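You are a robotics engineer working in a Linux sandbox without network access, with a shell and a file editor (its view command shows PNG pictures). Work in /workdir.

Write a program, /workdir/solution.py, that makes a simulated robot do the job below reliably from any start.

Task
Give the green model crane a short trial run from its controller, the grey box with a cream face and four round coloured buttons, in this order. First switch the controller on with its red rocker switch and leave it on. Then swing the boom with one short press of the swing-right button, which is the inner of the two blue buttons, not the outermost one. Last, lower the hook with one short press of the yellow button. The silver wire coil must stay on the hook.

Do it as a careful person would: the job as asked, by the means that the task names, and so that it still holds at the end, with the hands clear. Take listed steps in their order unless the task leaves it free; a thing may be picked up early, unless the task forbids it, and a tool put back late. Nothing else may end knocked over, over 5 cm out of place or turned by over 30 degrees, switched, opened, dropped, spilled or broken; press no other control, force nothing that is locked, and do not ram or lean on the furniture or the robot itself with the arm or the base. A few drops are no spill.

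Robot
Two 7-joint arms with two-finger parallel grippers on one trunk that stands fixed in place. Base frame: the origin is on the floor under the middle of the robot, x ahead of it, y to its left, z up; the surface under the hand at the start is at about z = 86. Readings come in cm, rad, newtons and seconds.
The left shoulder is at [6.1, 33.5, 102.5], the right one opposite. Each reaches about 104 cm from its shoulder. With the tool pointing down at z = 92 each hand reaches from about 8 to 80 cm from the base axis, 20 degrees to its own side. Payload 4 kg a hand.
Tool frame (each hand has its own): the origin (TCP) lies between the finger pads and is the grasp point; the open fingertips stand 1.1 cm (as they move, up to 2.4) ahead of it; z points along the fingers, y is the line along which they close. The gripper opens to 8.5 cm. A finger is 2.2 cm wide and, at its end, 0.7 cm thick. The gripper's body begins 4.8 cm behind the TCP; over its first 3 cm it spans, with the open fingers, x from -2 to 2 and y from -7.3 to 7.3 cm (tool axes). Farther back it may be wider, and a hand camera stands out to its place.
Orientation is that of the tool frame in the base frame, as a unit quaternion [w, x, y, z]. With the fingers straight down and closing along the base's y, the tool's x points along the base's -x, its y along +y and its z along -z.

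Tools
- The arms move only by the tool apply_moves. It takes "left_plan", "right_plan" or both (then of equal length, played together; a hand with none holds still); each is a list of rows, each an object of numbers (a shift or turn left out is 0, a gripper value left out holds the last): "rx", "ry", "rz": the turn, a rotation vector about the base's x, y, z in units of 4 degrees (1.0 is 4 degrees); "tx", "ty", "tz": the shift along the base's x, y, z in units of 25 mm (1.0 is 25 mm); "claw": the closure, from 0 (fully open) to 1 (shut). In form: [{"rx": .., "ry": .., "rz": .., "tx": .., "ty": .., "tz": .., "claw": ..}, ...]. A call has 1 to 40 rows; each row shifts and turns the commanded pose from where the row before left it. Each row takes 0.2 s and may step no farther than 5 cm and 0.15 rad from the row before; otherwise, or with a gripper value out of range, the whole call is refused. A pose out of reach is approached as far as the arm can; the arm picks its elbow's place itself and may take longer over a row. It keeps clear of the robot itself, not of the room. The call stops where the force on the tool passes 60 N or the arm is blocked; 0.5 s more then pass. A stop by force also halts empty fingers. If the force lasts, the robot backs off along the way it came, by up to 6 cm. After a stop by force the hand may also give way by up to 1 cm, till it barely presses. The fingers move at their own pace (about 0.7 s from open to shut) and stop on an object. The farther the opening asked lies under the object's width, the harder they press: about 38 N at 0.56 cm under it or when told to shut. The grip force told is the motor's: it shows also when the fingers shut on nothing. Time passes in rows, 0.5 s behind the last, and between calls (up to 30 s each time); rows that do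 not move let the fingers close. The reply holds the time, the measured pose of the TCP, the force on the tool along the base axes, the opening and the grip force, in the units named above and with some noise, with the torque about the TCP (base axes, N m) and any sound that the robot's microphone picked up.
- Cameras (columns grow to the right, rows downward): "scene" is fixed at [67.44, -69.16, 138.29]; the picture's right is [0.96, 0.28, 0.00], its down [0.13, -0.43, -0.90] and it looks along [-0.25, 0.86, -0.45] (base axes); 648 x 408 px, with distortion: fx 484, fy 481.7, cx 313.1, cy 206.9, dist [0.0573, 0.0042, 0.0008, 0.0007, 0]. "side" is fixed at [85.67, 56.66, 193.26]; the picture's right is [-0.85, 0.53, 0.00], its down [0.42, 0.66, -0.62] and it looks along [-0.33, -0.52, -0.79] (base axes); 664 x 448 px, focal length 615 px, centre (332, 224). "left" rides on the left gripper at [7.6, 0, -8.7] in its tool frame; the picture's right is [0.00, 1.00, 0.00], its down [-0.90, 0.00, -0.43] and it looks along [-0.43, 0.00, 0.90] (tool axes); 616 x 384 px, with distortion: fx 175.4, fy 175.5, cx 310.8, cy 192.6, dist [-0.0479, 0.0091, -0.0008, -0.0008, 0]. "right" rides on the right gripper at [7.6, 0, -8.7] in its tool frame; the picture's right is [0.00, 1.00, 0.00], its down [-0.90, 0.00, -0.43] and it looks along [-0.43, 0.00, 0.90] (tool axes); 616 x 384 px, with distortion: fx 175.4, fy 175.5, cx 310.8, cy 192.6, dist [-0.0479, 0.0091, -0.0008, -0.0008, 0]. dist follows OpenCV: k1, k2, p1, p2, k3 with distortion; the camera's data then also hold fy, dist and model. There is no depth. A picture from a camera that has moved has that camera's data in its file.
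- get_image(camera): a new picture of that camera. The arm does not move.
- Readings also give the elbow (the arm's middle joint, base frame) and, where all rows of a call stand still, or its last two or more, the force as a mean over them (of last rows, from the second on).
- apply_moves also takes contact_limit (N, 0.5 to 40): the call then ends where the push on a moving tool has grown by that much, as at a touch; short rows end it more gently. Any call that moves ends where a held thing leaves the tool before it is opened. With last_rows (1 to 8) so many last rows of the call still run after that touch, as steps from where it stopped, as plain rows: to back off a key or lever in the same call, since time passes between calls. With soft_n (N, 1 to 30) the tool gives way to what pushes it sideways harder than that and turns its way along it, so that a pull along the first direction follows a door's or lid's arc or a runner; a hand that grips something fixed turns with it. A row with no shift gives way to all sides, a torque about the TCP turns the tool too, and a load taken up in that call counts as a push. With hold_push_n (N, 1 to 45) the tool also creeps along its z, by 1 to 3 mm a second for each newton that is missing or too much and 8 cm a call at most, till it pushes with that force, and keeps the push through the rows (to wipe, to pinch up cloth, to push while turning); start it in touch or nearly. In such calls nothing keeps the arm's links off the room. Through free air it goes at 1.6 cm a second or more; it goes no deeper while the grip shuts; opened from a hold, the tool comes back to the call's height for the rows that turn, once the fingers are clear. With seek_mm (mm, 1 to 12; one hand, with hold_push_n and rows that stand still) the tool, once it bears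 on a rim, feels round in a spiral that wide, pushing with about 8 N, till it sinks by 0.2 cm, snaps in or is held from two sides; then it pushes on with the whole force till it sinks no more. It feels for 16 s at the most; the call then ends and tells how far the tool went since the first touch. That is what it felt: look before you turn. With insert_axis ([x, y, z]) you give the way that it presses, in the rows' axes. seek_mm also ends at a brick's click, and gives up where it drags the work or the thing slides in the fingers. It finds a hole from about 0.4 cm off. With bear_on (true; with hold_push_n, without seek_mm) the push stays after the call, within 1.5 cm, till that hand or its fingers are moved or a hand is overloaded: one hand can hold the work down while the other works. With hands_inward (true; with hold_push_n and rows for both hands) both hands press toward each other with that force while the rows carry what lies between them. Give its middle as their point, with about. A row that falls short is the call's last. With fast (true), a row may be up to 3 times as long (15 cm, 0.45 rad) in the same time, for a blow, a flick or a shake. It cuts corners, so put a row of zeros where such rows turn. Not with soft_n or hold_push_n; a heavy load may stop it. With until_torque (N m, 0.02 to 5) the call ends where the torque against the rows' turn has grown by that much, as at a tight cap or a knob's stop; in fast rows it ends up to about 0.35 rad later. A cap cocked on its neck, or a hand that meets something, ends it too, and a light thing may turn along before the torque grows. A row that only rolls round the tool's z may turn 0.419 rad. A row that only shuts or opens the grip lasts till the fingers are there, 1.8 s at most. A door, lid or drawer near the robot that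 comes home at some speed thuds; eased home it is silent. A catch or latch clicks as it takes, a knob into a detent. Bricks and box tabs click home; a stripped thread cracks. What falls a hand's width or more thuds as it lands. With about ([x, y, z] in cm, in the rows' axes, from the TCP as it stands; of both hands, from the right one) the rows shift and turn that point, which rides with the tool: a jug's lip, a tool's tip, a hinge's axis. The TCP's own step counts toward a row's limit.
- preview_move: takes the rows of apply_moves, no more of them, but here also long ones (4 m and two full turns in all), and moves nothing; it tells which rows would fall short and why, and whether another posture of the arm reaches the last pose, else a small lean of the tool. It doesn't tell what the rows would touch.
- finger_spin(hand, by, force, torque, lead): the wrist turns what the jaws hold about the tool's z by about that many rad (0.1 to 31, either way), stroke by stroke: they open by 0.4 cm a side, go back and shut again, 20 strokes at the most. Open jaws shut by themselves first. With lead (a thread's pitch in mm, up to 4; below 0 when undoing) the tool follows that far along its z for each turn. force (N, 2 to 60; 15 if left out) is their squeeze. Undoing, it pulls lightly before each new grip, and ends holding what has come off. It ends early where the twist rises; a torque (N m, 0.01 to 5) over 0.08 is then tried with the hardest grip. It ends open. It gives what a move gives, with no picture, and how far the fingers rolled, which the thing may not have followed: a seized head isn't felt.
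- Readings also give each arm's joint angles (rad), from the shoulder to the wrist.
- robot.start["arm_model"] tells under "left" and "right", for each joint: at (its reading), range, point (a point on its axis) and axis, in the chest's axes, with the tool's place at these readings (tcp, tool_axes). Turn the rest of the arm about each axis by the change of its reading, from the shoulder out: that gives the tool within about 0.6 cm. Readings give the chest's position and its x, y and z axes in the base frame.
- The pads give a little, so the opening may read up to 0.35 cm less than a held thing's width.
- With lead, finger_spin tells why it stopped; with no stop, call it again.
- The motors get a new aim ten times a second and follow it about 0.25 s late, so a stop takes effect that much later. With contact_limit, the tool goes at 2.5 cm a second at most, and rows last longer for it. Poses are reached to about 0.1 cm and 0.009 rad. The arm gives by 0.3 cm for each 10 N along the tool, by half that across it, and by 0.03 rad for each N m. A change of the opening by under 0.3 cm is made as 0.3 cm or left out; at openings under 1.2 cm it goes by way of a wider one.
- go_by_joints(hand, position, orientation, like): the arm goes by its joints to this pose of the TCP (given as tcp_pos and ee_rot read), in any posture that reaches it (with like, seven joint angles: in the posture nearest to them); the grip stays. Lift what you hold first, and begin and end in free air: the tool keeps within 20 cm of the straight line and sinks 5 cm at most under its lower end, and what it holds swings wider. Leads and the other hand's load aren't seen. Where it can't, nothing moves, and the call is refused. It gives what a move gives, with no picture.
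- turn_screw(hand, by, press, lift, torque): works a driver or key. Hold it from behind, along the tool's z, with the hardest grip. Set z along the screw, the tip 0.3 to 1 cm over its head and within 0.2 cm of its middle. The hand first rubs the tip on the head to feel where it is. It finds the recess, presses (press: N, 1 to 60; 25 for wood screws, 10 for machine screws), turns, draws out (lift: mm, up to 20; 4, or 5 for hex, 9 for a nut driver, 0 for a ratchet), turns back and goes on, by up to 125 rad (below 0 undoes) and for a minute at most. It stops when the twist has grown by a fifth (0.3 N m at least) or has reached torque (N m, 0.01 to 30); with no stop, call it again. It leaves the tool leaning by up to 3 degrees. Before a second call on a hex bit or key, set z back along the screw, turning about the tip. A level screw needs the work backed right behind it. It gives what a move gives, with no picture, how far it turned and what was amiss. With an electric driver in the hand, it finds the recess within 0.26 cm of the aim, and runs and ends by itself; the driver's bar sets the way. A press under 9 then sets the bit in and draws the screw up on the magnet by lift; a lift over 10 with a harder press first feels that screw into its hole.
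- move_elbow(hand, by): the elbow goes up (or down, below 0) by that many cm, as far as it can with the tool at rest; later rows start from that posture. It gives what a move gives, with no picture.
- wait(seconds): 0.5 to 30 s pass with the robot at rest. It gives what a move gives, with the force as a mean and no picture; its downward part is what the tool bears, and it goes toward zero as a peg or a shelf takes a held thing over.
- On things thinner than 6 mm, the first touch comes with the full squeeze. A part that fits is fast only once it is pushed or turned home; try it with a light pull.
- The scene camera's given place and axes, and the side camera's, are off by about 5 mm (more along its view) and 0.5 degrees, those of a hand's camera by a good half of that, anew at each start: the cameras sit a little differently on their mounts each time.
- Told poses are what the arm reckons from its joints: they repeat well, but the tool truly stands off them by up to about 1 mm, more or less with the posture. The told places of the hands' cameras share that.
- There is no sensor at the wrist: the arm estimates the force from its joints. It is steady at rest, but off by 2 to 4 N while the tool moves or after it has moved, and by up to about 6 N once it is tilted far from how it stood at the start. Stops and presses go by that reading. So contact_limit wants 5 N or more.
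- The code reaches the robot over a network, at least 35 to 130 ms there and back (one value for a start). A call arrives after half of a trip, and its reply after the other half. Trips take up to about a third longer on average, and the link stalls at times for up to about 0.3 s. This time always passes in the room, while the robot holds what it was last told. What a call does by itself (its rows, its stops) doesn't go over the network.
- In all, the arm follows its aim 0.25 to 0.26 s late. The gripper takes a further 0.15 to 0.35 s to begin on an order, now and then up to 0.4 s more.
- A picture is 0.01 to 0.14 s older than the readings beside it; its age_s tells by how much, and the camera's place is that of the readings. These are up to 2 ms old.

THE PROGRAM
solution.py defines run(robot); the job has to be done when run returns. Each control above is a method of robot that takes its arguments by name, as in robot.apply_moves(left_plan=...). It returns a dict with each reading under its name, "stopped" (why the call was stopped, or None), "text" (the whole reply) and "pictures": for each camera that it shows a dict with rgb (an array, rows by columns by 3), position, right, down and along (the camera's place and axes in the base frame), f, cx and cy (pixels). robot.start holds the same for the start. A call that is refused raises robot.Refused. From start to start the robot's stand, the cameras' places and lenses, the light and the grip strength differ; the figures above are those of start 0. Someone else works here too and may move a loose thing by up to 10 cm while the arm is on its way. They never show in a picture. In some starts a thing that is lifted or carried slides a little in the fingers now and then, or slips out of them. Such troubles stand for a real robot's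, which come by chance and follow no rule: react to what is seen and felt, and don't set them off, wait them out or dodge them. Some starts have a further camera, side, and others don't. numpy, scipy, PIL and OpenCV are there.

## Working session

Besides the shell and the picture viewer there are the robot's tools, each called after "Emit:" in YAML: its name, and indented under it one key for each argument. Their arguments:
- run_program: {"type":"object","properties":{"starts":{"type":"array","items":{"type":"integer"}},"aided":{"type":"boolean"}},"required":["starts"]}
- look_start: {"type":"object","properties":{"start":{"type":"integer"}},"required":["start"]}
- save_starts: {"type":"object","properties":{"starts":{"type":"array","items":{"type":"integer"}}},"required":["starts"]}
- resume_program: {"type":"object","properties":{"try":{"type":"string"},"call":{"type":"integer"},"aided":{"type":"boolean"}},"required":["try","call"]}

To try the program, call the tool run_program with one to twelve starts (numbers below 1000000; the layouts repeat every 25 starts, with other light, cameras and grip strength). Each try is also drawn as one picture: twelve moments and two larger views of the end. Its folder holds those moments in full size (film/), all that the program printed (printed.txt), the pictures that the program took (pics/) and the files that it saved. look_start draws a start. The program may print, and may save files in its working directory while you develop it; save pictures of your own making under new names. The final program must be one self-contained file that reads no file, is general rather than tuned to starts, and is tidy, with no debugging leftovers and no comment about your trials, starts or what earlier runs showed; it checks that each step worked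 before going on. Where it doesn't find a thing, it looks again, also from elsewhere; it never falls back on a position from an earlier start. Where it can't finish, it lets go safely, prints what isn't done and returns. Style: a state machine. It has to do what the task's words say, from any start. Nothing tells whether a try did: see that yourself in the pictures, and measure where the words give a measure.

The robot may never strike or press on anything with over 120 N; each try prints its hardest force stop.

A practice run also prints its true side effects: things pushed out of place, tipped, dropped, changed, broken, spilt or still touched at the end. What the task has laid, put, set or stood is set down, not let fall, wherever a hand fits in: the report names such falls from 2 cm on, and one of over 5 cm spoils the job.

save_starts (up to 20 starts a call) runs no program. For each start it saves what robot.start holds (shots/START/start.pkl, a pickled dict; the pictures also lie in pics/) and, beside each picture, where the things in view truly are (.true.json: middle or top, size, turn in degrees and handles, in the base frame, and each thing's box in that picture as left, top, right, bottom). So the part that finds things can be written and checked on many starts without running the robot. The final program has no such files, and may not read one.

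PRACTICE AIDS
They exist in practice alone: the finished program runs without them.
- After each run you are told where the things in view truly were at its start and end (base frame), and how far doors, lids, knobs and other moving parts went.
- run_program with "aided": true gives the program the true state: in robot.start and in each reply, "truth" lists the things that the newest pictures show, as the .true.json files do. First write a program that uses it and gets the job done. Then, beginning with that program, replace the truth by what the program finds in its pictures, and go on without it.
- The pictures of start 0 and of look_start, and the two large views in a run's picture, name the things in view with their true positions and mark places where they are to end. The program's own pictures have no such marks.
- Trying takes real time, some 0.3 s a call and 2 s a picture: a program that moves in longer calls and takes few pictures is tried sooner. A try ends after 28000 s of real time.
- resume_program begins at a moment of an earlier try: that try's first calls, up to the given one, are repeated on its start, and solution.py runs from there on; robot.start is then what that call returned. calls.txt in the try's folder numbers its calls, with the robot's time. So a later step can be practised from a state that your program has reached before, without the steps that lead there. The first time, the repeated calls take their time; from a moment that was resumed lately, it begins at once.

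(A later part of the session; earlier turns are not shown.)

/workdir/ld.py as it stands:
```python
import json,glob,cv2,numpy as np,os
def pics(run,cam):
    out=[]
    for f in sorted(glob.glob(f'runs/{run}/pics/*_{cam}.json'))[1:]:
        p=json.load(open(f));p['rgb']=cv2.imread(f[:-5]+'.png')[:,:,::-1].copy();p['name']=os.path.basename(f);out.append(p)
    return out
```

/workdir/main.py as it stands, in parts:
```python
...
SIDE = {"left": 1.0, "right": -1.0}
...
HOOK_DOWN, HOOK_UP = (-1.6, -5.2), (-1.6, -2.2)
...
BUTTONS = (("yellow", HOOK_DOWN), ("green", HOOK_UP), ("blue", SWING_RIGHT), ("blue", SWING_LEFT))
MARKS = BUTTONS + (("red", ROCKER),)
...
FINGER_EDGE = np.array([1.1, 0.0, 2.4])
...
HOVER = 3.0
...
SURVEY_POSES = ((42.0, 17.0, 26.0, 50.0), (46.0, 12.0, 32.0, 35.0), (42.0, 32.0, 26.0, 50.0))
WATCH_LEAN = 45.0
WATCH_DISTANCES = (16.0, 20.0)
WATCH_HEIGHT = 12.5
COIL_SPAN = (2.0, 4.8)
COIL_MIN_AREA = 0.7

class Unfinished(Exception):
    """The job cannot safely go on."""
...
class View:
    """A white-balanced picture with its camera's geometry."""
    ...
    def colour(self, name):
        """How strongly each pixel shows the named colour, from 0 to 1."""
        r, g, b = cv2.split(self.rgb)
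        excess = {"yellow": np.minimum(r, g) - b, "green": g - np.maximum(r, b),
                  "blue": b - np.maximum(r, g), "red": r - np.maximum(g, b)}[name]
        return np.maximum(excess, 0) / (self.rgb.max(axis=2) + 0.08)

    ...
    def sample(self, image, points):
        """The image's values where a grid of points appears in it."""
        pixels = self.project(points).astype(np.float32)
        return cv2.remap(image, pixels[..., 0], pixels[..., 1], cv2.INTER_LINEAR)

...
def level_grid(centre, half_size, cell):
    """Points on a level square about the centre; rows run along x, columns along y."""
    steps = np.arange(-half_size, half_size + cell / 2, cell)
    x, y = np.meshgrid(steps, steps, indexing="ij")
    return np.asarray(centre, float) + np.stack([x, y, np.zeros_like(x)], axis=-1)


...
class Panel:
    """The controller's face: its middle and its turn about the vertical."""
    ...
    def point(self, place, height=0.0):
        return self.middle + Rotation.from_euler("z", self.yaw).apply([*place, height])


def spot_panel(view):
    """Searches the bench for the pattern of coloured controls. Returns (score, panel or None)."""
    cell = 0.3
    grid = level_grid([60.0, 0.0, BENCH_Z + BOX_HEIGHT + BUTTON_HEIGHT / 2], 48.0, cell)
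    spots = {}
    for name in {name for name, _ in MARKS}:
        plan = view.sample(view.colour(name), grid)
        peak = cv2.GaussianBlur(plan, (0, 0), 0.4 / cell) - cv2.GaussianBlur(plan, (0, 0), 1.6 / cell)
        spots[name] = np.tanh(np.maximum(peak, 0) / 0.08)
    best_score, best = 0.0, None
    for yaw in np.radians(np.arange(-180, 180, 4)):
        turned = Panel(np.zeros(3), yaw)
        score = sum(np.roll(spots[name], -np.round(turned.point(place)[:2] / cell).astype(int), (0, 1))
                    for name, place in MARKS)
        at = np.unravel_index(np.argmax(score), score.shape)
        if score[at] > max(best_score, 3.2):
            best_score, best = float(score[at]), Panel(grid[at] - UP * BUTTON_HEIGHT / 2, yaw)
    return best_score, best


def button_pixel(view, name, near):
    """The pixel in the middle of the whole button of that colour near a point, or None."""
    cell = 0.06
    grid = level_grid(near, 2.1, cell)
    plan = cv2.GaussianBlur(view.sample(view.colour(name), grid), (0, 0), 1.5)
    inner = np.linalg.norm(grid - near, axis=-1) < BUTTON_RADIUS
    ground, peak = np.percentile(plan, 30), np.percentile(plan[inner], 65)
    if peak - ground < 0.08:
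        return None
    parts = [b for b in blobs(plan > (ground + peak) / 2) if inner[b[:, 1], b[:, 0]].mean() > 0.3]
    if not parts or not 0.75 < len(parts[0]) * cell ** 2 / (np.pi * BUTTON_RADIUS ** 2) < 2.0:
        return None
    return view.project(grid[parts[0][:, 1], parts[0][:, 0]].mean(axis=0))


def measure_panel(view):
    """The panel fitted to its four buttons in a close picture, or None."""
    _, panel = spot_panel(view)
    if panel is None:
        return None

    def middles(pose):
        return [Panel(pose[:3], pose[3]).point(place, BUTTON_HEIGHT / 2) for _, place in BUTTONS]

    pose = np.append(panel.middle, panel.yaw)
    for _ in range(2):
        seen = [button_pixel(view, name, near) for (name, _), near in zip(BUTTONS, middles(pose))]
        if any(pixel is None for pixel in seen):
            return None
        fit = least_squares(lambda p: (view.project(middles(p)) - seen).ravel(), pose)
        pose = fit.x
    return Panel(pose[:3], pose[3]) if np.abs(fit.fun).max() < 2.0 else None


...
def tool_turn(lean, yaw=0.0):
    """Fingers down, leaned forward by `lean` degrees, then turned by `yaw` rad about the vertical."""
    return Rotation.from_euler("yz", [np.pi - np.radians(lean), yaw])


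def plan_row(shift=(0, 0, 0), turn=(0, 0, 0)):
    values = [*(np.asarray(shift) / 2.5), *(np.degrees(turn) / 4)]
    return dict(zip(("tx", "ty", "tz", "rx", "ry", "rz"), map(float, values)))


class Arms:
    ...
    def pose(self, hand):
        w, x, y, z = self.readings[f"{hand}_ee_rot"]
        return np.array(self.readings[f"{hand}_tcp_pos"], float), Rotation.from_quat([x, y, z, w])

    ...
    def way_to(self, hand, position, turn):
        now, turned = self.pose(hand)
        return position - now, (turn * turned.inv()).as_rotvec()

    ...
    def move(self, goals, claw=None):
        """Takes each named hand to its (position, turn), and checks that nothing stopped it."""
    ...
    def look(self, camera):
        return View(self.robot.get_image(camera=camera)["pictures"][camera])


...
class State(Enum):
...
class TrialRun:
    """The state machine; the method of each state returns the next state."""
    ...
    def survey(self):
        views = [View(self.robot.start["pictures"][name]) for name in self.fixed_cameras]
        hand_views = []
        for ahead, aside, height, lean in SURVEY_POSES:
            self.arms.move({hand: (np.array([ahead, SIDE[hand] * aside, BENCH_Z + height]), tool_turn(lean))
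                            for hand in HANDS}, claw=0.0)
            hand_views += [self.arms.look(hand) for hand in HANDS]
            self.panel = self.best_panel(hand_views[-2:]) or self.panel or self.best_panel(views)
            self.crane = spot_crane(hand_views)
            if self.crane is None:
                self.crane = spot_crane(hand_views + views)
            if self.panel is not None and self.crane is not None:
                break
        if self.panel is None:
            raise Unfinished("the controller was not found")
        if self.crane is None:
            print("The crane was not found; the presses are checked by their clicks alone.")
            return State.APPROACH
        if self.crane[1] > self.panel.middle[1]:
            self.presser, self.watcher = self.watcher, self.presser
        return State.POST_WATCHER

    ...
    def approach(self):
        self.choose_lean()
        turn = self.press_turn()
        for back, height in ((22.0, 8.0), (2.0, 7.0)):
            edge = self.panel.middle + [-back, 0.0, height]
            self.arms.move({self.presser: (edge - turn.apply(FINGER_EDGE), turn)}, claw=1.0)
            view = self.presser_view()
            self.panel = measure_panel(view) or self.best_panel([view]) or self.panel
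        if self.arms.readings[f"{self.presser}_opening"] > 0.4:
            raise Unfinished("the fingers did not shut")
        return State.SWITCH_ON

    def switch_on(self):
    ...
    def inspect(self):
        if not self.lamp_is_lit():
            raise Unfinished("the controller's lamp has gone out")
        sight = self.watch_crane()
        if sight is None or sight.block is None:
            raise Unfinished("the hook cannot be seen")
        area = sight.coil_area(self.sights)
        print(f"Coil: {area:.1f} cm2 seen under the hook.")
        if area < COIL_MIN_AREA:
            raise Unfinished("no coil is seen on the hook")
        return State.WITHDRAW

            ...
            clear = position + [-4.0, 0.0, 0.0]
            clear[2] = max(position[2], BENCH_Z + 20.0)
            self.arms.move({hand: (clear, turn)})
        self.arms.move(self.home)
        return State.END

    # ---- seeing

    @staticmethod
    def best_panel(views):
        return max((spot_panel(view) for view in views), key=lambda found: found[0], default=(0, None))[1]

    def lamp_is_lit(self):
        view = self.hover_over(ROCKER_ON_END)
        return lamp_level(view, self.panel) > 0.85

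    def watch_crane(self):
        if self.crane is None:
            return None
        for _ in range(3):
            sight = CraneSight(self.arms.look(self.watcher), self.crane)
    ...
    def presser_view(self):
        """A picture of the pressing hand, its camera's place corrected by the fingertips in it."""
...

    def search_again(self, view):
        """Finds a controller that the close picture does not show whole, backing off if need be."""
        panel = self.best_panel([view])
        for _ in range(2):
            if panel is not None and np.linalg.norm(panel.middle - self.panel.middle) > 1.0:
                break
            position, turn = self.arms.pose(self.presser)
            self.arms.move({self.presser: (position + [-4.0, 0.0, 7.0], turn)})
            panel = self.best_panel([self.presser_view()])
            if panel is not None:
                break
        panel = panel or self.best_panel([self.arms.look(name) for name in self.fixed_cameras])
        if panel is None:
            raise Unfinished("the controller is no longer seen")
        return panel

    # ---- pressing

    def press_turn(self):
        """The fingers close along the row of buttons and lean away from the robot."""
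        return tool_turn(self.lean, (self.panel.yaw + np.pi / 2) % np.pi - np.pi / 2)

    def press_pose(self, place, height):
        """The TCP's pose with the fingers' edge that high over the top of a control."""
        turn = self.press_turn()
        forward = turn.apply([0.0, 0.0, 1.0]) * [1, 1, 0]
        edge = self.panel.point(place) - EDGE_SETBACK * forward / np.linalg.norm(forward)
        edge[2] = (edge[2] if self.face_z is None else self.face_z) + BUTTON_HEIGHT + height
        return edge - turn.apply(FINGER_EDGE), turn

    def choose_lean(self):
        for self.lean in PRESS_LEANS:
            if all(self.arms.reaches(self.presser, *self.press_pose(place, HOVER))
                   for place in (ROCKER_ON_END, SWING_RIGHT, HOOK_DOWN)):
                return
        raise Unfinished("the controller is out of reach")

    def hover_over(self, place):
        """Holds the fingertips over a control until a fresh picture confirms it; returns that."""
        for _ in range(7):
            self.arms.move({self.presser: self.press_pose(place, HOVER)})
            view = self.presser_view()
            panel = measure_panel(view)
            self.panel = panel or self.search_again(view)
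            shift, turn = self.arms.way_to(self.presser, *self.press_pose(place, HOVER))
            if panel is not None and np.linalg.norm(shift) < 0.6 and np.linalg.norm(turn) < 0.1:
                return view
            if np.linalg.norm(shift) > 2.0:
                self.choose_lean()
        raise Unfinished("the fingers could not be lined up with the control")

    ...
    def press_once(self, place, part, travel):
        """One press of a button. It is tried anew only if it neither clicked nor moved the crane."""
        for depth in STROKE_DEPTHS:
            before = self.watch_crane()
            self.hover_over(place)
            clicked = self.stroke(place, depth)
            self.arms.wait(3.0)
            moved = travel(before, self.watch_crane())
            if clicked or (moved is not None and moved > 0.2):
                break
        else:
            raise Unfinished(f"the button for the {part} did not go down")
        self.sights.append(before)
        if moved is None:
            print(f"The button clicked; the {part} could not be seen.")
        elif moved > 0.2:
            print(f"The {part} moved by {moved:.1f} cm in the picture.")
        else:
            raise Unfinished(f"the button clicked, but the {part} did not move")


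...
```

Emit:
run_program:
  starts: [0,1]

```text
start 0: the program ran to its end; ended at 53 s after 51 calls; force stops 0; side effects: none; picture: runs/012_start0/film.png
truly, at the start (base frame, cm): crane power switch middle [62.9, 7.3, 90.3], turned to -12.0 degrees (shut -12.0, open 12.0); swing right button middle [59.2, 4.4, 90.3], slid to -0.0 (shut 0.0, open 0.3); hook down button middle [59.2, -3.0, 90.3], slid to -0.0 (shut 0.0, open 0.3); solder coil middle [67.3, -20.5, 91.7], turned -118.0 degrees; swing left button middle [59.2, 7.4, 90.3], slid to -0.0 (shut 0.0, open 0.3); hook up button middle [59.2, 0.0, 90.3], slid to -0.0 (shut 0.0, open 0.3); speed dial middle [62.7, -2.5, 90.7], turned to -0.0 degrees (shut -60.0, open 60.0); crane hook middle [67.3, -20.5, 93.7], turned to -0.0 degrees (shut -100.0, open 100.0); crane controller middle [60.8, 2.2, 88.0], turned -90.0 degrees; control cable middle [61.7, -12.7, 86.3]; crane controller cord middle [56.7, 35.1, 87.0]; connector box middle [65.2, -20.9, 88.0], turned -85.0 degrees; blue shop towel middle [42.3, 46.3, 86.1], its own corners [[31.6, 56.0, 86.2], [32.4, 36.2, 86.1], [52.3, 37.0, 86.1], [51.5, 56.7, 86.2]], 100% lying open; practice circuit board middle [66.8, 22.0, 86.5], turned -90.0 degrees; crane boom middle [72.0, -25.4, 95.2], turned to -0.0 degrees (shut 0.0, open 360.0); driver board middle [67.2, -18.1, 87.0], turned -90.0 degrees
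truly, at the end (base frame, cm): crane power switch middle [62.9, 7.1, 90.3], turned to 12.0 degrees (shut -12.0, open 12.0); swing right button middle [59.2, 4.4, 90.3], slid to -0.0 (shut 0.0, open 0.3); hook down button middle [59.2, -3.0, 90.3], slid to -0.0 (shut 0.0, open 0.3); solder coil middle [70.1, -18.8, 90.6], turned -143.0 degrees; swing left button middle [59.2, 7.4, 90.3], slid to -0.0 (shut 0.0, open 0.3); hook up button middle [59.2, 0.0, 90.3], slid to -0.0 (shut 0.0, open 0.3); hoist line middle [70.1, -18.8, 98.8], slid to 0.37 (shut -1.5, open 2.4); speed dial middle [62.7, -2.5, 90.7], turned to -0.0 degrees (shut -60.0, open 60.0); crane controller middle [60.8, 2.2, 88.0], turned -90.0 degrees; hoist line middle [70.1, -18.8, 96.9], slid to 0.73 (shut -3.0, open 4.6); control cable middle [61.7, -12.7, 86.3]; hoist line middle [70.1, -18.8, 95.2], slid to 1.1 (shut -4.4, open 6.9); crane controller cord middle [56.7, 35.1, 87.0]; connector box middle [65.2, -20.9, 88.0], turned -85.0 degrees; crane hook middle [70.1, -18.8, 92.6], turned to -0.1 degrees (shut -100.0, open 100.0); red wire middle [67.5, -18.1, 87.9]
truly, parts that move: crane power switch turns from -12 (shut) to 12 (open) degrees: -12 at the start, -12 to 12 on the way, 12 at the end; swing right button slides from 0 (shut) to 3 (open) mm: -0 at the start, -0 to -0 on the way, -0 at the end; hook down button slides from 0 (shut) to 3 (open) mm: -0 at the start, -0 to -0 on the way, -0 at the end; swing left button slides from 0 (shut) to 3 (open) mm: -0 at the start, -0 to -0 on the way, -0 at the end; hook up button slides from 0 (shut) to 3 (open) mm: -0 at the start, -0 to -0 on the way, -0 at the end; speed dial turns from -60 (shut) to 60 (open) degrees: -0 at the start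, -0 to -0 on the way, -0 at the end; crane hook turns from -100 (shut) to 100 (open) degrees: -0 at the start, -0.1 to -0 on the way, -0.1 at the end; crane boom turns from 0 (shut) to 360 (open) degrees: -0 at the start, -24.6 to -0 on the way, -24.6 at the end
approach (7, -7, 0) -> [60.36  2.25 90.24] 0.1 t 11.8 lean 20.0
switch_on (0, -10, 15) -> [60.4   2.26 90.21] -0.0 t 22.1 lean 20.0
The boom moved by 1.3 cm in the picture.
swing_boom (9, 0, 0) -> [60.35  2.22 90.26] 0.1 t 32.5 lean 20.0
The hook moved by 1.1 cm in the picture.
lower_hook (-7, -7, 0) -> [60.36  2.24 90.22] 0.2 t 43.4 lean 20.0
Coil: 1.5 cm2 seen under the hook.
Trial run done.

start 1: the program ran to its end; ended at 23 s after 20 calls; force stops 0; side effects: none; picture: runs/012_start1/film.png
truly, at the start (base frame, cm): crane power switch middle [62.9, 2.3, 90.3], turned to -12.0 degrees (shut -12.0, open 12.0); swing right button middle [59.2, -0.6, 90.3], slid to -0.0 (shut 0.0, open 0.3); hook down button middle [59.2, -8.0, 90.3], slid to -0.0 (shut 0.0, open 0.3); solder coil middle [67.3, -25.5, 91.7], turned -118.0 degrees; hook up button middle [59.2, -5.0, 90.3], slid to -0.0 (shut 0.0, open 0.3); speed dial middle [62.7, -7.5, 90.7], turned to -0.0 degrees (shut -60.0, open 60.0); swing left button middle [59.2, 2.4, 90.3], slid to -0.0 (shut 0.0, open 0.3); hoist line middle [67.3, -25.5, 96.3], slid to 0.0 (shut -4.4, open 6.9); crane controller middle [60.8, -2.8, 88.0], turned -90.0 degrees; control cable middle [61.7, -17.7, 86.3]; crane hook middle [67.3, -25.5, 93.7], turned to -0.0 degrees (shut -100.0, open 100.0); crane controller cord middle [56.7, 30.1, 87.0]; connector box middle [65.2, -25.9, 88.0], turned -85.0 degrees
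truly, at the end (base frame, cm): crane power switch middle [62.9, 2.3, 90.3], turned to -12.0 degrees (shut -12.0, open 12.0); swing right button middle [59.2, -0.6, 90.3], slid to -0.0 (shut 0.0, open 0.3); hook down button middle [59.2, -8.0, 90.3], slid to -0.0 (shut 0.0, open 0.3); solder coil middle [67.3, -25.5, 91.7], turned -118.0 degrees; hook up button middle [59.2, -5.0, 90.3], slid to -0.0 (shut 0.0, open 0.3); hoist line middle [67.3, -25.5, 100.5], turned to -0.0 degrees (shut -80.0, open 80.0); hoist line middle [67.3, -25.5, 99.1], slid to 0.0 (shut -1.5, open 2.4); speed dial middle [62.7, -7.5, 90.7], turned to -0.0 degrees (shut -60.0, open 60.0); swing left button middle [59.2, 2.4, 90.3], slid to -0.0 (shut 0.0, open 0.3); hoist line middle [67.3, -25.5, 97.7], slid to 0.0 (shut -3.0, open 4.6); hoist line middle [67.3, -25.5, 96.3], slid to 0.0 (shut -4.4, open 6.9); crane controller middle [60.8, -2.8, 88.0], turned -90.0 degrees; control cable middle [61.7, -17.7, 86.3]; crane hook middle [67.3, -25.5, 93.7], turned to -0.0 degrees (shut -100.0, open 100.0); crane controller cord middle [56.7, 30.1, 87.0]; connector box middle [65.2, -25.9, 88.0], turned -85.0 degrees
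truly, parts that move: crane power switch turns from -12 (shut) to 12 (open) degrees: -12 at the start, -12 to -12 on the way, -12 at the end; swing right button slides from 0 (shut) to 3 (open) mm: -0 at the start, -0 to -0 on the way, -0 at the end; hook down button slides from 0 (shut) to 3 (open) mm: -0 at the start, -0 to -0 on the way, -0 at the end; hook up button slides from 0 (shut) to 3 (open) mm: -0 at the start, -0 to -0 on the way, -0 at the end; speed dial turns from -60 (shut) to 60 (open) degrees: -0 at the start, -0 to -0 on the way, -0 at the end; swing left button slides from 0 (shut) to 3 (open) mm: -0 at the start, -0 to -0 on the way, -0 at the end; hoist line slides from -44 (shut) to 69 (open) mm: 0 at the start, 0 to 0 on the way, 0 at the end; crane hook turns from -100 (shut) to 100 (open) degrees: -0 at the start, -0 to -0 on the way, -0 at the end
approach (-7, 7, 0) -> [60.58 -2.91 89.86] 0.2 t 12.4 lean 20.0
Stopped in SWITCH_ON: the controller is out of reach
Not done: switch the controller on; swing the boom; lower the hook; confirm that the controller is on and the coil on the hook
```

```bash
cd /workdir && cat runs/012_start1/calls.txt; python3 - <<'E'
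from ld import *
import main as S
L=pics('012_start1','left')
for p in L:
    v=S.View(p);sc,pa=S.spot_panel(v);m=S.measure_panel(v)
    print(p['name'],v.position.round(1),round(sc,2),pa,m)
cv2.imwrite('v/a.png',cv2.resize(L[-1]['rgb'][:,:,::-1],None,fx=2,fy=2))
E
```

```text
1 2.8 s apply_moves
2 2.9 s get_image
3 3.0 s get_image
4 6.6 s apply_moves
5 6.7 s get_image
6 6.7 s preview_move
7 6.8 s preview_move
8 6.9 s preview_move
9 9.6 s apply_moves
10 9.7 s get_image
11 12.4 s apply_moves
12 12.5 s get_image
13 14.0 s apply_moves
14 14.1 s get_image
15 14.3 s preview_move
16 14.4 s preview_move
17 14.5 s preview_move
18 16.4 s apply_moves
19 20.0 s apply_moves
20 23.1 s apply_moves
002_left.json [ 30.4  17.  111.6] 4.99 Panel(middle=array([59.7, -2.4, 90. ]), yaw=np.float64(0.0)) Panel(middle=array([60.57467423, -2.87825303, 89.44226901]), yaw=np.float64(-0.0014266544291877512))
011_left.json [ 21.7   3.7 106. ] 0.0 None None
014_left.json [ 41.6   3.5 105. ] 3.99 Panel(middle=array([60. , -3.3, 90. ]), yaw=np.float64(0.0)) Panel(middle=array([60.42618931, -2.88467317, 89.69136215]), yaw=np.float64(0.004332799436316698))
016_left.json [ 42.3   1.4 101.5] 3.27 Panel(middle=array([ 62.4, -22.2,  90. ]), yaw=np.float64(-2.1642082724729685)) None
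```

View /workdir/v/a.png

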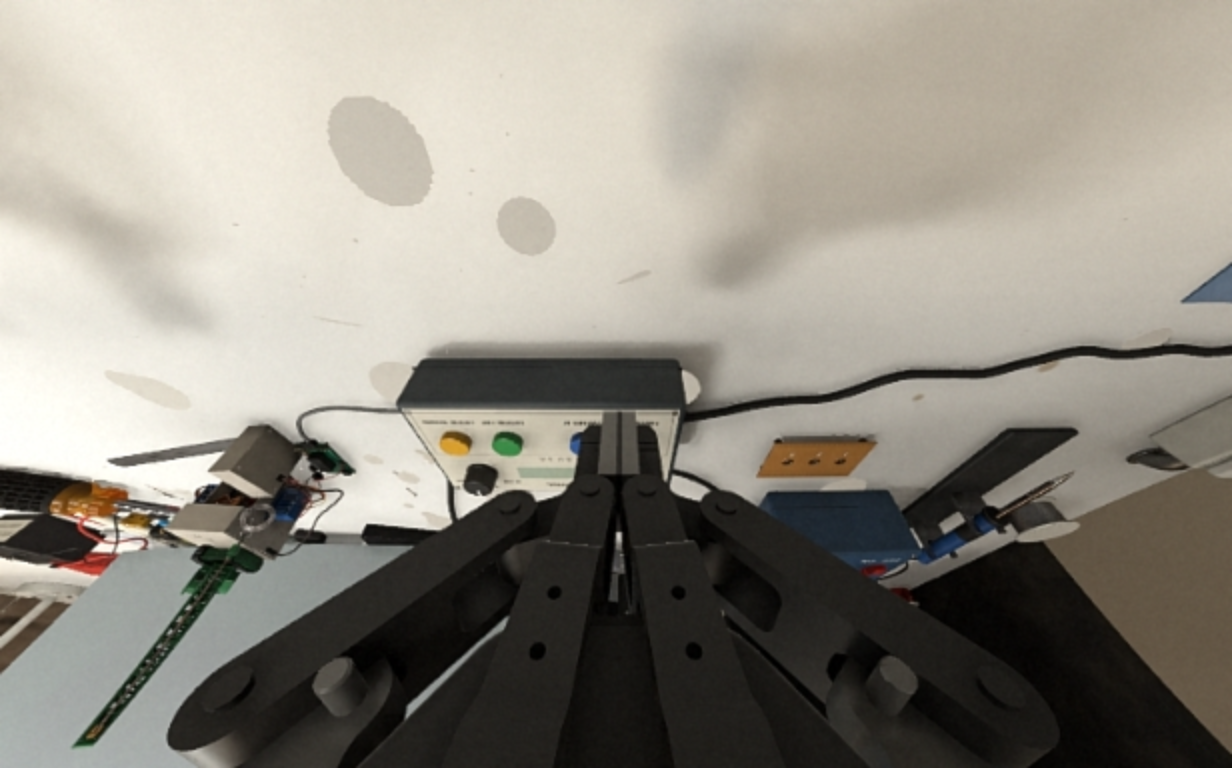

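```bash
cd /workdir && cat > sc.py <<'E'
from ld import *
import main as S, sys, pickle
from multiprocessing import Pool
C=[(60.8,2.2),(60.8,-2.8),(65.8,2.2),(65.8,-2.8)]
def scores(view):
    cell=.3
    grid = S.level_grid([60.0, 0.0, 90.3], 48.0, cell);spots={}
    for name in {n for n,_ in S.MARKS}:
        plan = view.sample(view.colour(name), grid)
        peak = cv2.GaussianBlur(plan, (0, 0), 0.4 / cell) - cv2.GaussianBlur(plan, (0, 0), 1.6 / cell)
        spots[name] = np.tanh(np.maximum(peak, 0) / 0.08)
    best=0
    for yaw in np.radians(np.arange(-180,180,4)):
        t=S.Panel(np.zeros(3),yaw)
        best=np.maximum(best,sum(np.roll(spots[n], -np.round(t.point(p)[:2]/cell).astype(int),(0,1)) for n,p in S.MARKS))
    near=(np.abs(grid[...,0]-63.3)<6)&(np.abs(grid[...,1]+.3)<6)
    return best[near].max(),best[~near].max(),S.measure_panel(view) is not None
def job(a):
    kind,f=a
    p=json.load(open(f));p['rgb']=cv2.imread(f[:-5]+'.png')[:,:,::-1].copy()
    return (kind,f,*scores(S.View(p)))
if __name__=='__main__':
    J=[]
    for d in sorted(glob.glob('runs/009_*')+glob.glob('runs/010_*')):
        for cam in ('scene','side'):
            f=f'{d}/pics/000_{cam}.json'
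            if os.path.exists(f): J.append((cam,f))
        L=sorted(glob.glob(f'{d}/pics/*_left.json'))[1:];R=sorted(glob.glob(f'{d}/pics/*_right.json'))[1:]
        J+=[('surveyL',L[0]),('surveyR',R[0]),('back22',L[1]),('back2',L[2])]+[('hover',f) for f in L[3:]]
    with Pool(8) as P: res=P.map(job,J)
    for k in dict.fromkeys(r[0] for r in res):
        r=[x for x in res if x[0]==k]
        print(k,len(r),'true',np.sort([x[2] for x in r]).round(1)[[0,1,2,len(r)//2,-1]],'false',np.sort([x[3] for x in r]).round(1)[[len(r)//2,-3,-2,-1]],'measured',sum(x[4] for x in r))
E
nproc; time OMP_NUM_THREADS=1 python3 sc.py
```

```text
2
scene 14 true [4.9 5.  5.  5.  5. ] false [3.2 3.4 3.5 4.3] measured 11
side 14 true [4.9 4.9 5.  5.  5. ] false [2.7 2.9 2.9 3. ] measured 14
surveyL 14 true [5. 5. 5. 5. 5.] false [3.1 3.2 3.2 3.2] measured 14
surveyR 14 true [5. 5. 5. 5. 5.] false [3.  3.2 3.3 3.3] measured 14
back22 14 true [1.3 2.  2.  2.1 3. ] false [2.8 3.  3.1 3.3] measured 0
back2 14 true [5. 5. 5. 5. 5.] false [3.3 3.4 3.4 3.4] measured 14
hover 70 true [5. 5. 5. 5. 5.] false [3.3 3.4 3.4 3.4] measured 70
real	0m24.607s
user	0m42.790s
sys	0m5.493s
```

```bash
cd /workdir && python3 - <<'E'
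s=open('main.py').read()
def rep(a,b):
    global s
    assert s.count(a)==1,a
    s=s.replace(a,b)
rep('''def spot_panel(view):
    """Searches the bench for the pattern of coloured controls. Returns (score, panel or None)."""
''','''def spot_panel(view):
    """The best match on the bench for the pattern of coloured controls, as (score, panel).

    Each control that is seen where the pattern has it adds up to 1 to the score.
    """
''')
rep("if score[at] > max(best_score, 3.2):","if score[at] > best_score:")
rep('''    _, panel = spot_panel(view)
    if panel is None:
        return None
''','''    score, panel = spot_panel(view)
    if score < len(BUTTONS) - 0.3:
        return None
''')
rep('''def button_pixel(view, name, near):''','''def find_panel(views):
    """The panel's rough place, if one of the views shows all of its coloured controls."""
    score, panel = max((spot_panel(view) for view in views), key=lambda match: match[0], default=(0, None))
    return panel if score > len(MARKS) - 0.5 else None


def button_pixel(view, name, near):''')
rep('''    @staticmethod
    def best_panel(views):
        return max((spot_panel(view) for view in views), key=lambda found: found[0], default=(0, None))[1]

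''','')
rep('''self.panel = self.best_panel(hand_views[-2:]) or self.panel or self.best_panel(views)''','''self.panel = find_panel(hand_views[-2:]) or self.panel or find_panel(views)''')
rep('''        turn = self.press_turn()
        for back, height in ((22.0, 8.0), (2.0, 7.0)):
            edge = self.panel.middle + [-back, 0.0, height]
            self.arms.move({self.presser: (edge - turn.apply(FINGER_EDGE), turn)}, claw=1.0)
            view = self.presser_view()
            self.panel = measure_panel(view) or self.best_panel([view]) or self.panel
        if self.arms.readings[f"{self.presser}_opening"] > 0.4:
            raise Unfinished("the fingers did not shut")
        return State.SWITCH_ON
''','''        self.look_from(FINGER_SIGHTING, claw=1.0)
        if self.arms.readings[f"{self.presser}_opening"] > 0.4:
            raise Unfinished("the fingers did not shut")
        self.panel = measure_panel(self.look_from(PANEL_SIGHTING)) or self.search_again()
        self.choose_lean()
        return State.SWITCH_ON
''')
a=s.index("    def search_again");b=s.index("    # ---- pressing")
s=s[:a]+'''    def look_from(self, offset, claw=None):
        """A picture of the pressing hand, with its fingertips that far off the panel's middle."""
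        turn = self.press_turn()
        self.arms.move({self.presser: (self.panel.middle + offset - turn.apply(FINGER_EDGE), turn)}, claw)
        return self.presser_view()

    def search_again(self):
        """Finds a controller that is not where it was, from higher up or by the fixed cameras."""
        for offset in SEARCH_SIGHTINGS:
            panel = find_panel([self.look_from(offset)])
            if panel is not None:
                return panel
        panel = find_panel([self.arms.look(name) for name in self.fixed_cameras])
        if panel is None:
            raise Unfinished("the controller is no longer seen")
        return panel

'''+s[b:]
rep("self.panel = panel or self.search_again(view)","self.panel = panel or self.search_again()")
rep('''WATCH_LEAN = 45.0
''','''# Where the pressing fingertips stand for a picture, from the middle of the controller's face.
FINGER_SIGHTING = (-22.0, 0.0, 8.0)
PANEL_SIGHTING = (-2.0, 0.0, 7.0)
SEARCH_SIGHTINGS = ((-5.0, 0.0, 18.0), (-12.0, 0.0, 24.0), (-8.0, 8.0, 24.0))
WATCH_LEAN = 45.0
''')
open('main.py','w').write(s)
E
cp main.py solution.py && cat >> solution.py <<'E'


def run(robot):
    t = TrialRun(robot)
    def wrap(name, shifts):
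        f = getattr(t, name)
        def g():
            if not hasattr(t, "true_y"): t.true_y = t.panel.middle[1]
            s = shifts[int(t.true_y > 0)]
            if name == "lower_hook":
                keep = t.panel
                for dy in (-5, -10, -14):
                    t.panel = Panel(keep.middle + [0, dy, 0], keep.yaw)
                    row = plan_row(*t.arms.way_to(t.presser, *t.press_pose(HOOK_DOWN, HOVER)))
                    print(dy, robot.preview_move(**{f"{t.presser}_plan": [row]})["text"][:300])
                t.panel = keep
            t.panel = Panel(t.panel.middle + [s[0], s[1], 0], t.panel.yaw + np.radians(s[2]))
            r = f()
            print(name, s, "->", t.panel.middle.round(2), round(np.degrees(t.panel.yaw), 1), "t", t.arms.readings["t"], "lean", t.lean)
            return r
        setattr(t, name, g)
    wrap("approach", [(-7, 7, 0), (-10, 0, 0)])
    wrap("switch_on", [(-10, 0, 0), (-7, -7, 15)])
    wrap("swing_boom", [(0, 10, 0), (-10, 0, 0)])
    wrap("lower_hook", [(7, -4, -15), (-7, 7, 0)])
    t.run()
E
```

```text
(no output)
```

Emit:
run_program:
  starts: [1,2]

```text
start 1: the program ran to its end; ended at 59 s after 59 calls; force stops 0; side effects: none; picture: runs/013_start1/film.png
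truly, at the start (base frame, cm): crane power switch middle [62.9, 2.3, 90.3], turned to -12.0 degrees (shut -12.0, open 12.0); swing right button middle [59.2, -0.6, 90.3], slid to -0.0 (shut 0.0, open 0.3); hook down button middle [59.2, -8.0, 90.3], slid to -0.0 (shut 0.0, open 0.3); solder coil middle [67.3, -25.5, 91.7], turned -118.0 degrees; hook up button middle [59.2, -5.0, 90.3], slid to -0.0 (shut 0.0, open 0.3); speed dial middle [62.7, -7.5, 90.7], turned to -0.0 degrees (shut -60.0, open 60.0); swing left button middle [59.2, 2.4, 90.3], slid to -0.0 (shut 0.0, open 0.3); hoist line middle [67.3, -25.5, 96.3], slid to 0.0 (shut -4.4, open 6.9); crane controller middle [60.8, -2.8, 88.0], turned -90.0 degrees; control cable middle [61.7, -17.7, 86.3]; crane hook middle [67.3, -25.5, 93.7], turned to -0.0 degrees (shut -100.0, open 100.0); crane controller cord middle [56.7, 30.1, 87.0]; connector box middle [65.2, -25.9, 88.0], turned -85.0 degrees
truly, at the end (base frame, cm): crane power switch middle [62.9, 2.1, 90.3], turned to 12.0 degrees (shut -12.0, open 12.0); swing right button middle [59.2, -0.6, 90.3], slid to -0.0 (shut 0.0, open 0.3); hook down button middle [59.2, -8.0, 90.3], slid to -0.0 (shut 0.0, open 0.3); solder coil middle [70.1, -23.8, 90.5], turned -143.0 degrees; hook up button middle [59.2, -5.0, 90.3], slid to -0.0 (shut 0.0, open 0.3); speed dial middle [62.7, -7.5, 90.7], turned to -0.0 degrees (shut -60.0, open 60.0); swing left button middle [59.2, 2.4, 90.3], slid to -0.0 (shut 0.0, open 0.3); crane controller middle [60.8, -2.8, 88.0], turned -90.0 degrees; hoist line middle [70.1, -23.8, 98.7], slid to 0.4 (shut -1.5, open 2.4); control cable middle [61.7, -17.7, 86.3]; hoist line middle [70.1, -23.8, 96.9], slid to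 0.81 (shut -3.0, open 4.6); hoist line middle [70.1, -23.8, 95.1], slid to 1.21 (shut -4.4, open 6.9); crane controller cord middle [56.7, 30.1, 87.0]; connector box middle [65.2, -25.9, 88.0], turned -85.0 degrees; crane hook middle [70.1, -23.8, 92.5], turned to -0.1 degrees (shut -100.0, open 100.0); red wire middle [67.5, -23.1, 87.9]
truly, parts that move: crane power switch turns from -12 (shut) to 12 (open) degrees: -12 at the start, -12 to 12 on the way, 12 at the end; swing right button slides from 0 (shut) to 3 (open) mm: -0 at the start, -0 to -0 on the way, -0 at the end; hook down button slides from 0 (shut) to 3 (open) mm: -0 at the start, -0 to -0 on the way, -0 at the end; hook up button slides from 0 (shut) to 3 (open) mm: -0 at the start, -0 to -0 on the way, -0 at the end; speed dial turns from -60 (shut) to 60 (open) degrees: -0 at the start, -0 to -0 on the way, -0 at the end; swing left button slides from 0 (shut) to 3 (open) mm: -0 at the start, -0 to -0 on the way, -0 at the end; hoist line slides from -44 (shut) to 69 (open) mm: 0 at the start, 0 to 12.1 on the way, 12.1 at the end; crane hook turns from -100 (shut) to 100 (open) degrees: -0 at the start, -0.1 to -0 on the way, -0.1 at the end
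approach (-7, 7, 0) -> [60.57 -2.92 89.88] 0.4 t 12.3 lean 20.0
switch_on (-10, 0, 0) -> [60.58 -2.84 89.99] -0.2 t 26.1 lean 20.0
The boom moved by 1.2 cm in the picture.
swing_boom (0, 10, 0) -> [60.58 -2.88 90.  ] -0.1 t 37.1 lean 20.0
-5 every row is in reach
-10 every row is in reach
-14 every row is in reach
The hook moved by 1.3 cm in the picture.
lower_hook (7, -4, -15) -> [60.59 -2.83 90.  ] -0.1 t 47.9 lean 20.0
Coil: 2.0 cm2 seen under the hook.
Trial run done.

start 2: the program ran to its end; ended at 68 s after 67 calls; force stops 0; side effects: none; picture: runs/013_start2/film.png
truly, at the start (base frame, cm): crane power switch middle [67.9, 7.3, 90.3], turned to -12.0 degrees (shut -12.0, open 12.0); swing right button middle [64.2, 4.4, 90.3], slid to -0.0 (shut 0.0, open 0.3); hook down button middle [64.2, -3.0, 90.3], slid to -0.0 (shut 0.0, open 0.3); solder coil middle [72.3, -20.5, 91.7], turned -118.0 degrees; hook up button middle [64.2, 0.0, 90.3], slid to -0.0 (shut 0.0, open 0.3); speed dial middle [67.7, -2.5, 90.7], turned to -0.0 degrees (shut -60.0, open 60.0); crane hook middle [72.3, -20.5, 93.7], turned to -0.0 degrees (shut -100.0, open 100.0); control cable middle [66.7, -12.7, 86.3]; connector box middle [70.2, -20.9, 88.0], turned -85.0 degrees; crane controller middle [65.8, 2.2, 88.0], turned -90.0 degrees; swing left button middle [64.2, 7.4, 90.3], slid to -0.0 (shut 0.0, open 0.3); blue shop towel middle [47.3, 46.3, 86.1], its own corners [[36.6, 56.0, 86.2], [37.4, 36.2, 86.1], [57.3, 37.0, 86.1], [56.5, 56.7, 86.2]], 100% lying open; crane controller cord middle [61.7, 35.1, 87.0]; driver board middle [72.2, -18.1, 87.0], turned -90.0 degrees; crane boom middle [77.0, -25.4, 95.2], turned to -0.0 degrees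 (shut 0.0, open 360.0); dark red supply wire middle [74.9, -20.6, 88.7]
truly, at the end (base frame, cm): crane power switch middle [67.9, 7.1, 90.3], turned to 12.0 degrees (shut -12.0, open 12.0); swing right button middle [64.2, 4.4, 90.3], slid to -0.0 (shut 0.0, open 0.3); hook down button middle [64.2, -3.0, 90.3], slid to -0.0 (shut 0.0, open 0.3); solder coil middle [75.0, -18.8, 90.6], turned -142.0 degrees; hook up button middle [64.2, 0.0, 90.3], slid to -0.0 (shut 0.0, open 0.3); hoist line middle [75.0, -18.8, 98.8], slid to 0.38 (shut -1.5, open 2.4); speed dial middle [67.7, -2.5, 90.7], turned to -0.0 degrees (shut -60.0, open 60.0); control cable middle [66.7, -12.7, 86.3]; hoist line middle [75.0, -18.8, 96.9], slid to 0.76 (shut -3.0, open 4.6); hoist line middle [75.0, -18.8, 95.2], slid to 1.14 (shut -4.4, open 6.9); connector box middle [70.2, -20.9, 88.0], turned -85.0 degrees; crane controller middle [65.8, 2.2, 88.0], turned -90.0 degrees; swing left button middle [64.2, 7.4, 90.3], slid to -0.0 (shut 0.0, open 0.3); crane hook middle [75.0, -18.8, 92.6], turned to -0.1 degrees (shut -100.0, open 100.0); red wire middle [72.5, -18.1, 87.9]; blue shop towel middle [47.3, 46.3, 86.1], its own corners [[36.6, 56.0, 86.2], [37.4, 36.2, 86.1], [57.3, 37.0, 86.1], [56.5, 56.7, 86.2]], 100% lying open
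truly, parts that move: crane power switch turns from -12 (shut) to 12 (open) degrees: -12 at the start, -12 to 12 on the way, 12 at the end; swing right button slides from 0 (shut) to 3 (open) mm: -0 at the start, -0 to -0 on the way, -0 at the end; hook down button slides from 0 (shut) to 3 (open) mm: -0 at the start, -0 to -0 on the way, -0 at the end; hook up button slides from 0 (shut) to 3 (open) mm: -0 at the start, -0 to -0 on the way, -0 at the end; speed dial turns from -60 (shut) to 60 (open) degrees: -0 at the start, -0 to -0 on the way, -0 at the end; crane hook turns from -100 (shut) to 100 (open) degrees: -0 at the start, -0.1 to -0 on the way, -0.1 at the end; swing left button slides from 0 (shut) to 3 (open) mm: -0 at the start, -0 to -0 on the way, -0 at the end; crane boom turns from 0 (shut) to 360 (open) degrees: -0 at the start, -23.5 to -0 on the way, -23.5 at the end
approach (-10, 0, 0) -> [65.92  2.05 89.58] 0.3 t 12.2 lean 20.0
switch_on (-7, -7, 15) -> [65.99  2.1  89.62] -0.1 t 27.7 lean 20.0
The boom moved by 1.3 cm in the picture.
swing_boom (-10, 0, 0) -> [65.98  2.09 89.58] 0.1 t 43.6 lean 20.0
-5 every row is in reach
-10 every row is in reach
-14 every row is in reach
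The hook moved by 1.2 cm in the picture.
lower_hook (-7, 7, 0) -> [66.03  2.07 89.52] 0.0 t 58.1 lean 20.0
Coil: 1.6 cm2 seen under the hook.
Trial run done.
```

```bash
cd /workdir && python3 - <<'E'
s=open('main.py').read()
def rep(a,b,n=1):
    global s
    assert s.count(a)==n,a
    s=s.replace(a,b)
rep('''    def choose_lean(self):
        for self.lean''','''    def make_room(self):
        """Shifts the watching hand sideways if the controls lie too near it for the other hand."""
        position, turn = self.arms.pose(self.watcher)
        side = SIDE[self.watcher]
        lack = HAND_GAP + max(side * (self.panel.point(place) - position)[1] for _, place in MARKS)
        if lack > 0:
            self.arms.move({self.watcher: (position + [0.0, side * lack, 0.0], turn)})

    def prepare_reach(self):
        """Clears the way to the controls and takes the least lean that reaches all three."""
        self.make_room()
        for self.lean''')
rep("self.choose_lean()","self.prepare_reach()",3)
rep('''            before = self.watch_crane()
            self.hover_over(place)
''','''            self.hover_over(place)
            before = self.watch_crane()
''')
rep('''        if not self.lamp_is_lit():
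            raise Unfinished("the controller's lamp has gone out")
        sight = self.watch_crane()
''','''        sight = self.watch_crane()
        if not self.lamp_is_lit():
            raise Unfinished("the controller's lamp has gone out")
''')
rep("WATCH_HEIGHT = 12.5\n","WATCH_HEIGHT = 12.5\nHAND_GAP = 19.0\n")
open('main.py','w').write(s)
E
cp main.py solution.py && cat >> solution.py <<'E'


def run(robot):
    t = TrialRun(robot)
    f = t.lower_hook
    def g():
        keep = t.panel
        print(t.arms.pose(t.watcher)[0])
        t.panel = Panel(keep.middle + [0, -10, 0], keep.yaw)
        t.prepare_reach()
        print(t.arms.pose(t.watcher)[0])
        return f()
    t.lower_hook = g
    t.run()
E
```

```text
(no output)
```

Emit:
run_program:
  starts: [3]

```text
start 3: the program ran to its end; ended at 54 s after 54 calls; force stops 0; side effects: none; picture: runs/014_start3/film.png
truly, at the start (base frame, cm): crane power switch middle [67.9, 2.3, 90.3], turned to -12.0 degrees (shut -12.0, open 12.0); swing right button middle [64.2, -0.6, 90.3], slid to -0.0 (shut 0.0, open 0.3); hook down button middle [64.2, -8.0, 90.3], slid to -0.0 (shut 0.0, open 0.3); solder coil middle [72.3, -25.5, 91.7], turned -118.0 degrees; swing left button middle [64.2, 2.4, 90.3], slid to -0.0 (shut 0.0, open 0.3); crane controller cord middle [61.7, 30.1, 87.0]; hook up button middle [64.2, -5.0, 90.3], slid to -0.0 (shut 0.0, open 0.3); blue shop towel middle [47.3, 41.3, 86.1], its own corners [[36.6, 51.0, 86.2], [37.4, 31.2, 86.1], [57.3, 32.0, 86.1], [56.5, 51.7, 86.2]], 100% lying open; crane controller middle [65.8, -2.8, 88.0], turned -90.0 degrees; practice circuit board middle [71.8, 17.0, 86.5], turned -90.0 degrees; speed dial middle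 [67.7, -7.5, 90.7], turned to -0.0 degrees (shut -60.0, open 60.0); heat dial middle [80.9, 18.5, 92.9], turned to -60.0 degrees (shut -60.0, open 60.0); soldering station switch middle [80.9, 24.0, 92.5], turned to -12.0 degrees (shut -12.0, open 12.0)
truly, at the end (base frame, cm): crane power switch middle [67.9, 2.1, 90.3], turned to 12.0 degrees (shut -12.0, open 12.0); swing right button middle [64.2, -0.6, 90.3], slid to -0.0 (shut 0.0, open 0.3); hook down button middle [64.2, -8.0, 90.3], slid to -0.0 (shut 0.0, open 0.3); solder coil middle [75.0, -23.8, 90.5], turned -142.0 degrees; swing left button middle [64.2, 2.4, 90.3], slid to -0.0 (shut 0.0, open 0.3); crane controller cord middle [61.7, 30.1, 87.0]; hook up button middle [64.2, -5.0, 90.3], slid to -0.0 (shut 0.0, open 0.3); blue shop towel middle [47.3, 41.3, 86.1], its own corners [[36.6, 51.0, 86.2], [37.4, 31.2, 86.1], [57.3, 32.0, 86.1], [56.5, 51.7, 86.2]], 100% lying open; crane controller middle [65.8, -2.8, 88.0], turned -90.0 degrees; practice circuit board middle [71.8, 17.0, 86.5], turned -90.0 degrees; speed dial middle [67.7, -7.5, 90.7], turned to 0.0 degrees (shut -60.0, open 60.0); heat dial middle [80.9, 18.5, 92.9], turned to -60.0 degrees (shut -60.0, open 60.0); soldering station switch middle [80.9, 24.0, 92.5], turned to -12.0 degrees (shut -12.0, open 12.0)
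truly, parts that move: crane power switch turns from -12 (shut) to 12 (open) degrees: -12 at the start, -12 to 12 on the way, 12 at the end; swing right button slides from 0 (shut) to 3 (open) mm: -0 at the start, -0 to -0 on the way, -0 at the end; hook down button slides from 0 (shut) to 3 (open) mm: -0 at the start, -0 to -0 on the way, -0 at the end; swing left button slides from 0 (shut) to 3 (open) mm: -0 at the start, -0 to -0 on the way, -0 at the end; hook up button slides from 0 (shut) to 3 (open) mm: -0 at the start, -0 to -0 on the way, -0 at the end; speed dial turns from -60 (shut) to 60 (open) degrees: -0 at the start, -0 to -0 on the way, 0 at the end; heat dial turns from -60 (shut) to 60 (open) degrees: -60 at the start, -60 to -60 on the way, -60 at the end; soldering station switch turns from -12 (shut) to 12 (open) degrees: -12 at the start, -12 to -12 on the way, -12 at the end
The boom moved by 1.3 cm in the picture.
[ 61.17 -30.2   98.58]
[ 61.12 -37.04  98.54]
The button clicked; the hook could not be seen.
Stopped in INSPECT: the hook cannot be seen
Not done: confirm that the controller is on and the coil on the hook
```

```bash
cd /workdir && python3 - <<'E'
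from ld import *
R=pics('014_start3','right')
cv2.imwrite('v/a.png',cv2.resize(R[-1]['rgb'][100:330,150:500,::-1],None,fx=2.5,fy=2.5))
E
```

```text
(no output)
```

View /workdir/v/a.png

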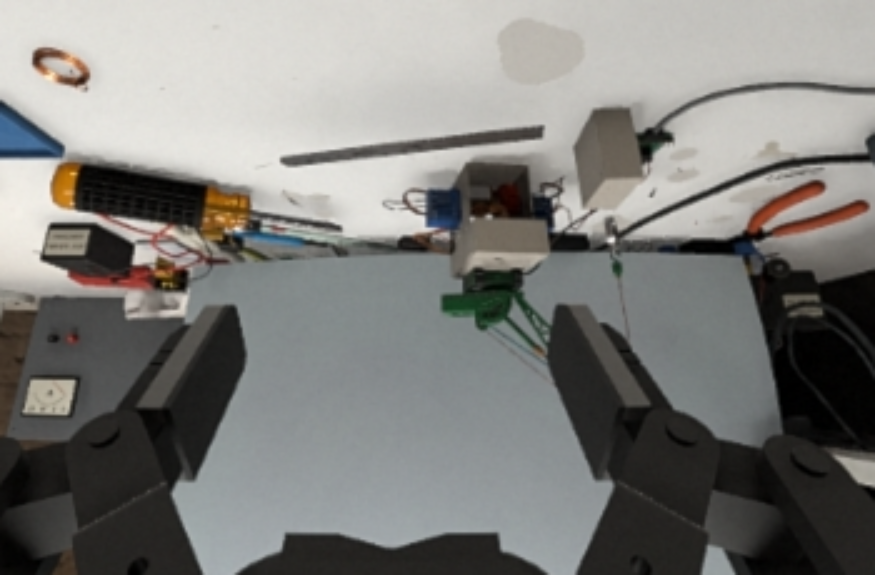

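```bash
cd /workdir && python3 - <<'E'
s=open('main.py').read()
def rep(a,b,n=1):
    global s
    assert s.count(a)==n,a
    s=s.replace(a,b)
rep('''        if lack > 0:
            self.arms.move({self.watcher: (position + [0.0, side * lack, 0.0], turn)})
''','''        if lack <= 0:
            return
        position[1] += side * lack
        if self.crane is not None:
            ahead, aside, _ = self.crane - position
            turn = tool_turn(WATCH_LEAN, np.arctan2(aside, ahead))
        self.arms.move({self.watcher: (position, turn)})
''')
open('main.py','w').write(s)
d=open('solution.py').read()
open('solution.py','w').write(s+d[d.rindex("\n\n\ndef run(robot):"):])
E
tail -18 solution.py
```

```text
def run(robot):
    TrialRun(robot).run()



def run(robot):
    t = TrialRun(robot)
    f = t.lower_hook
    def g():
        keep = t.panel
        print(t.arms.pose(t.watcher)[0])
        t.panel = Panel(keep.middle + [0, -10, 0], keep.yaw)
        t.prepare_reach()
        print(t.arms.pose(t.watcher)[0])
        return f()
    t.lower_hook = g
    t.run()
```

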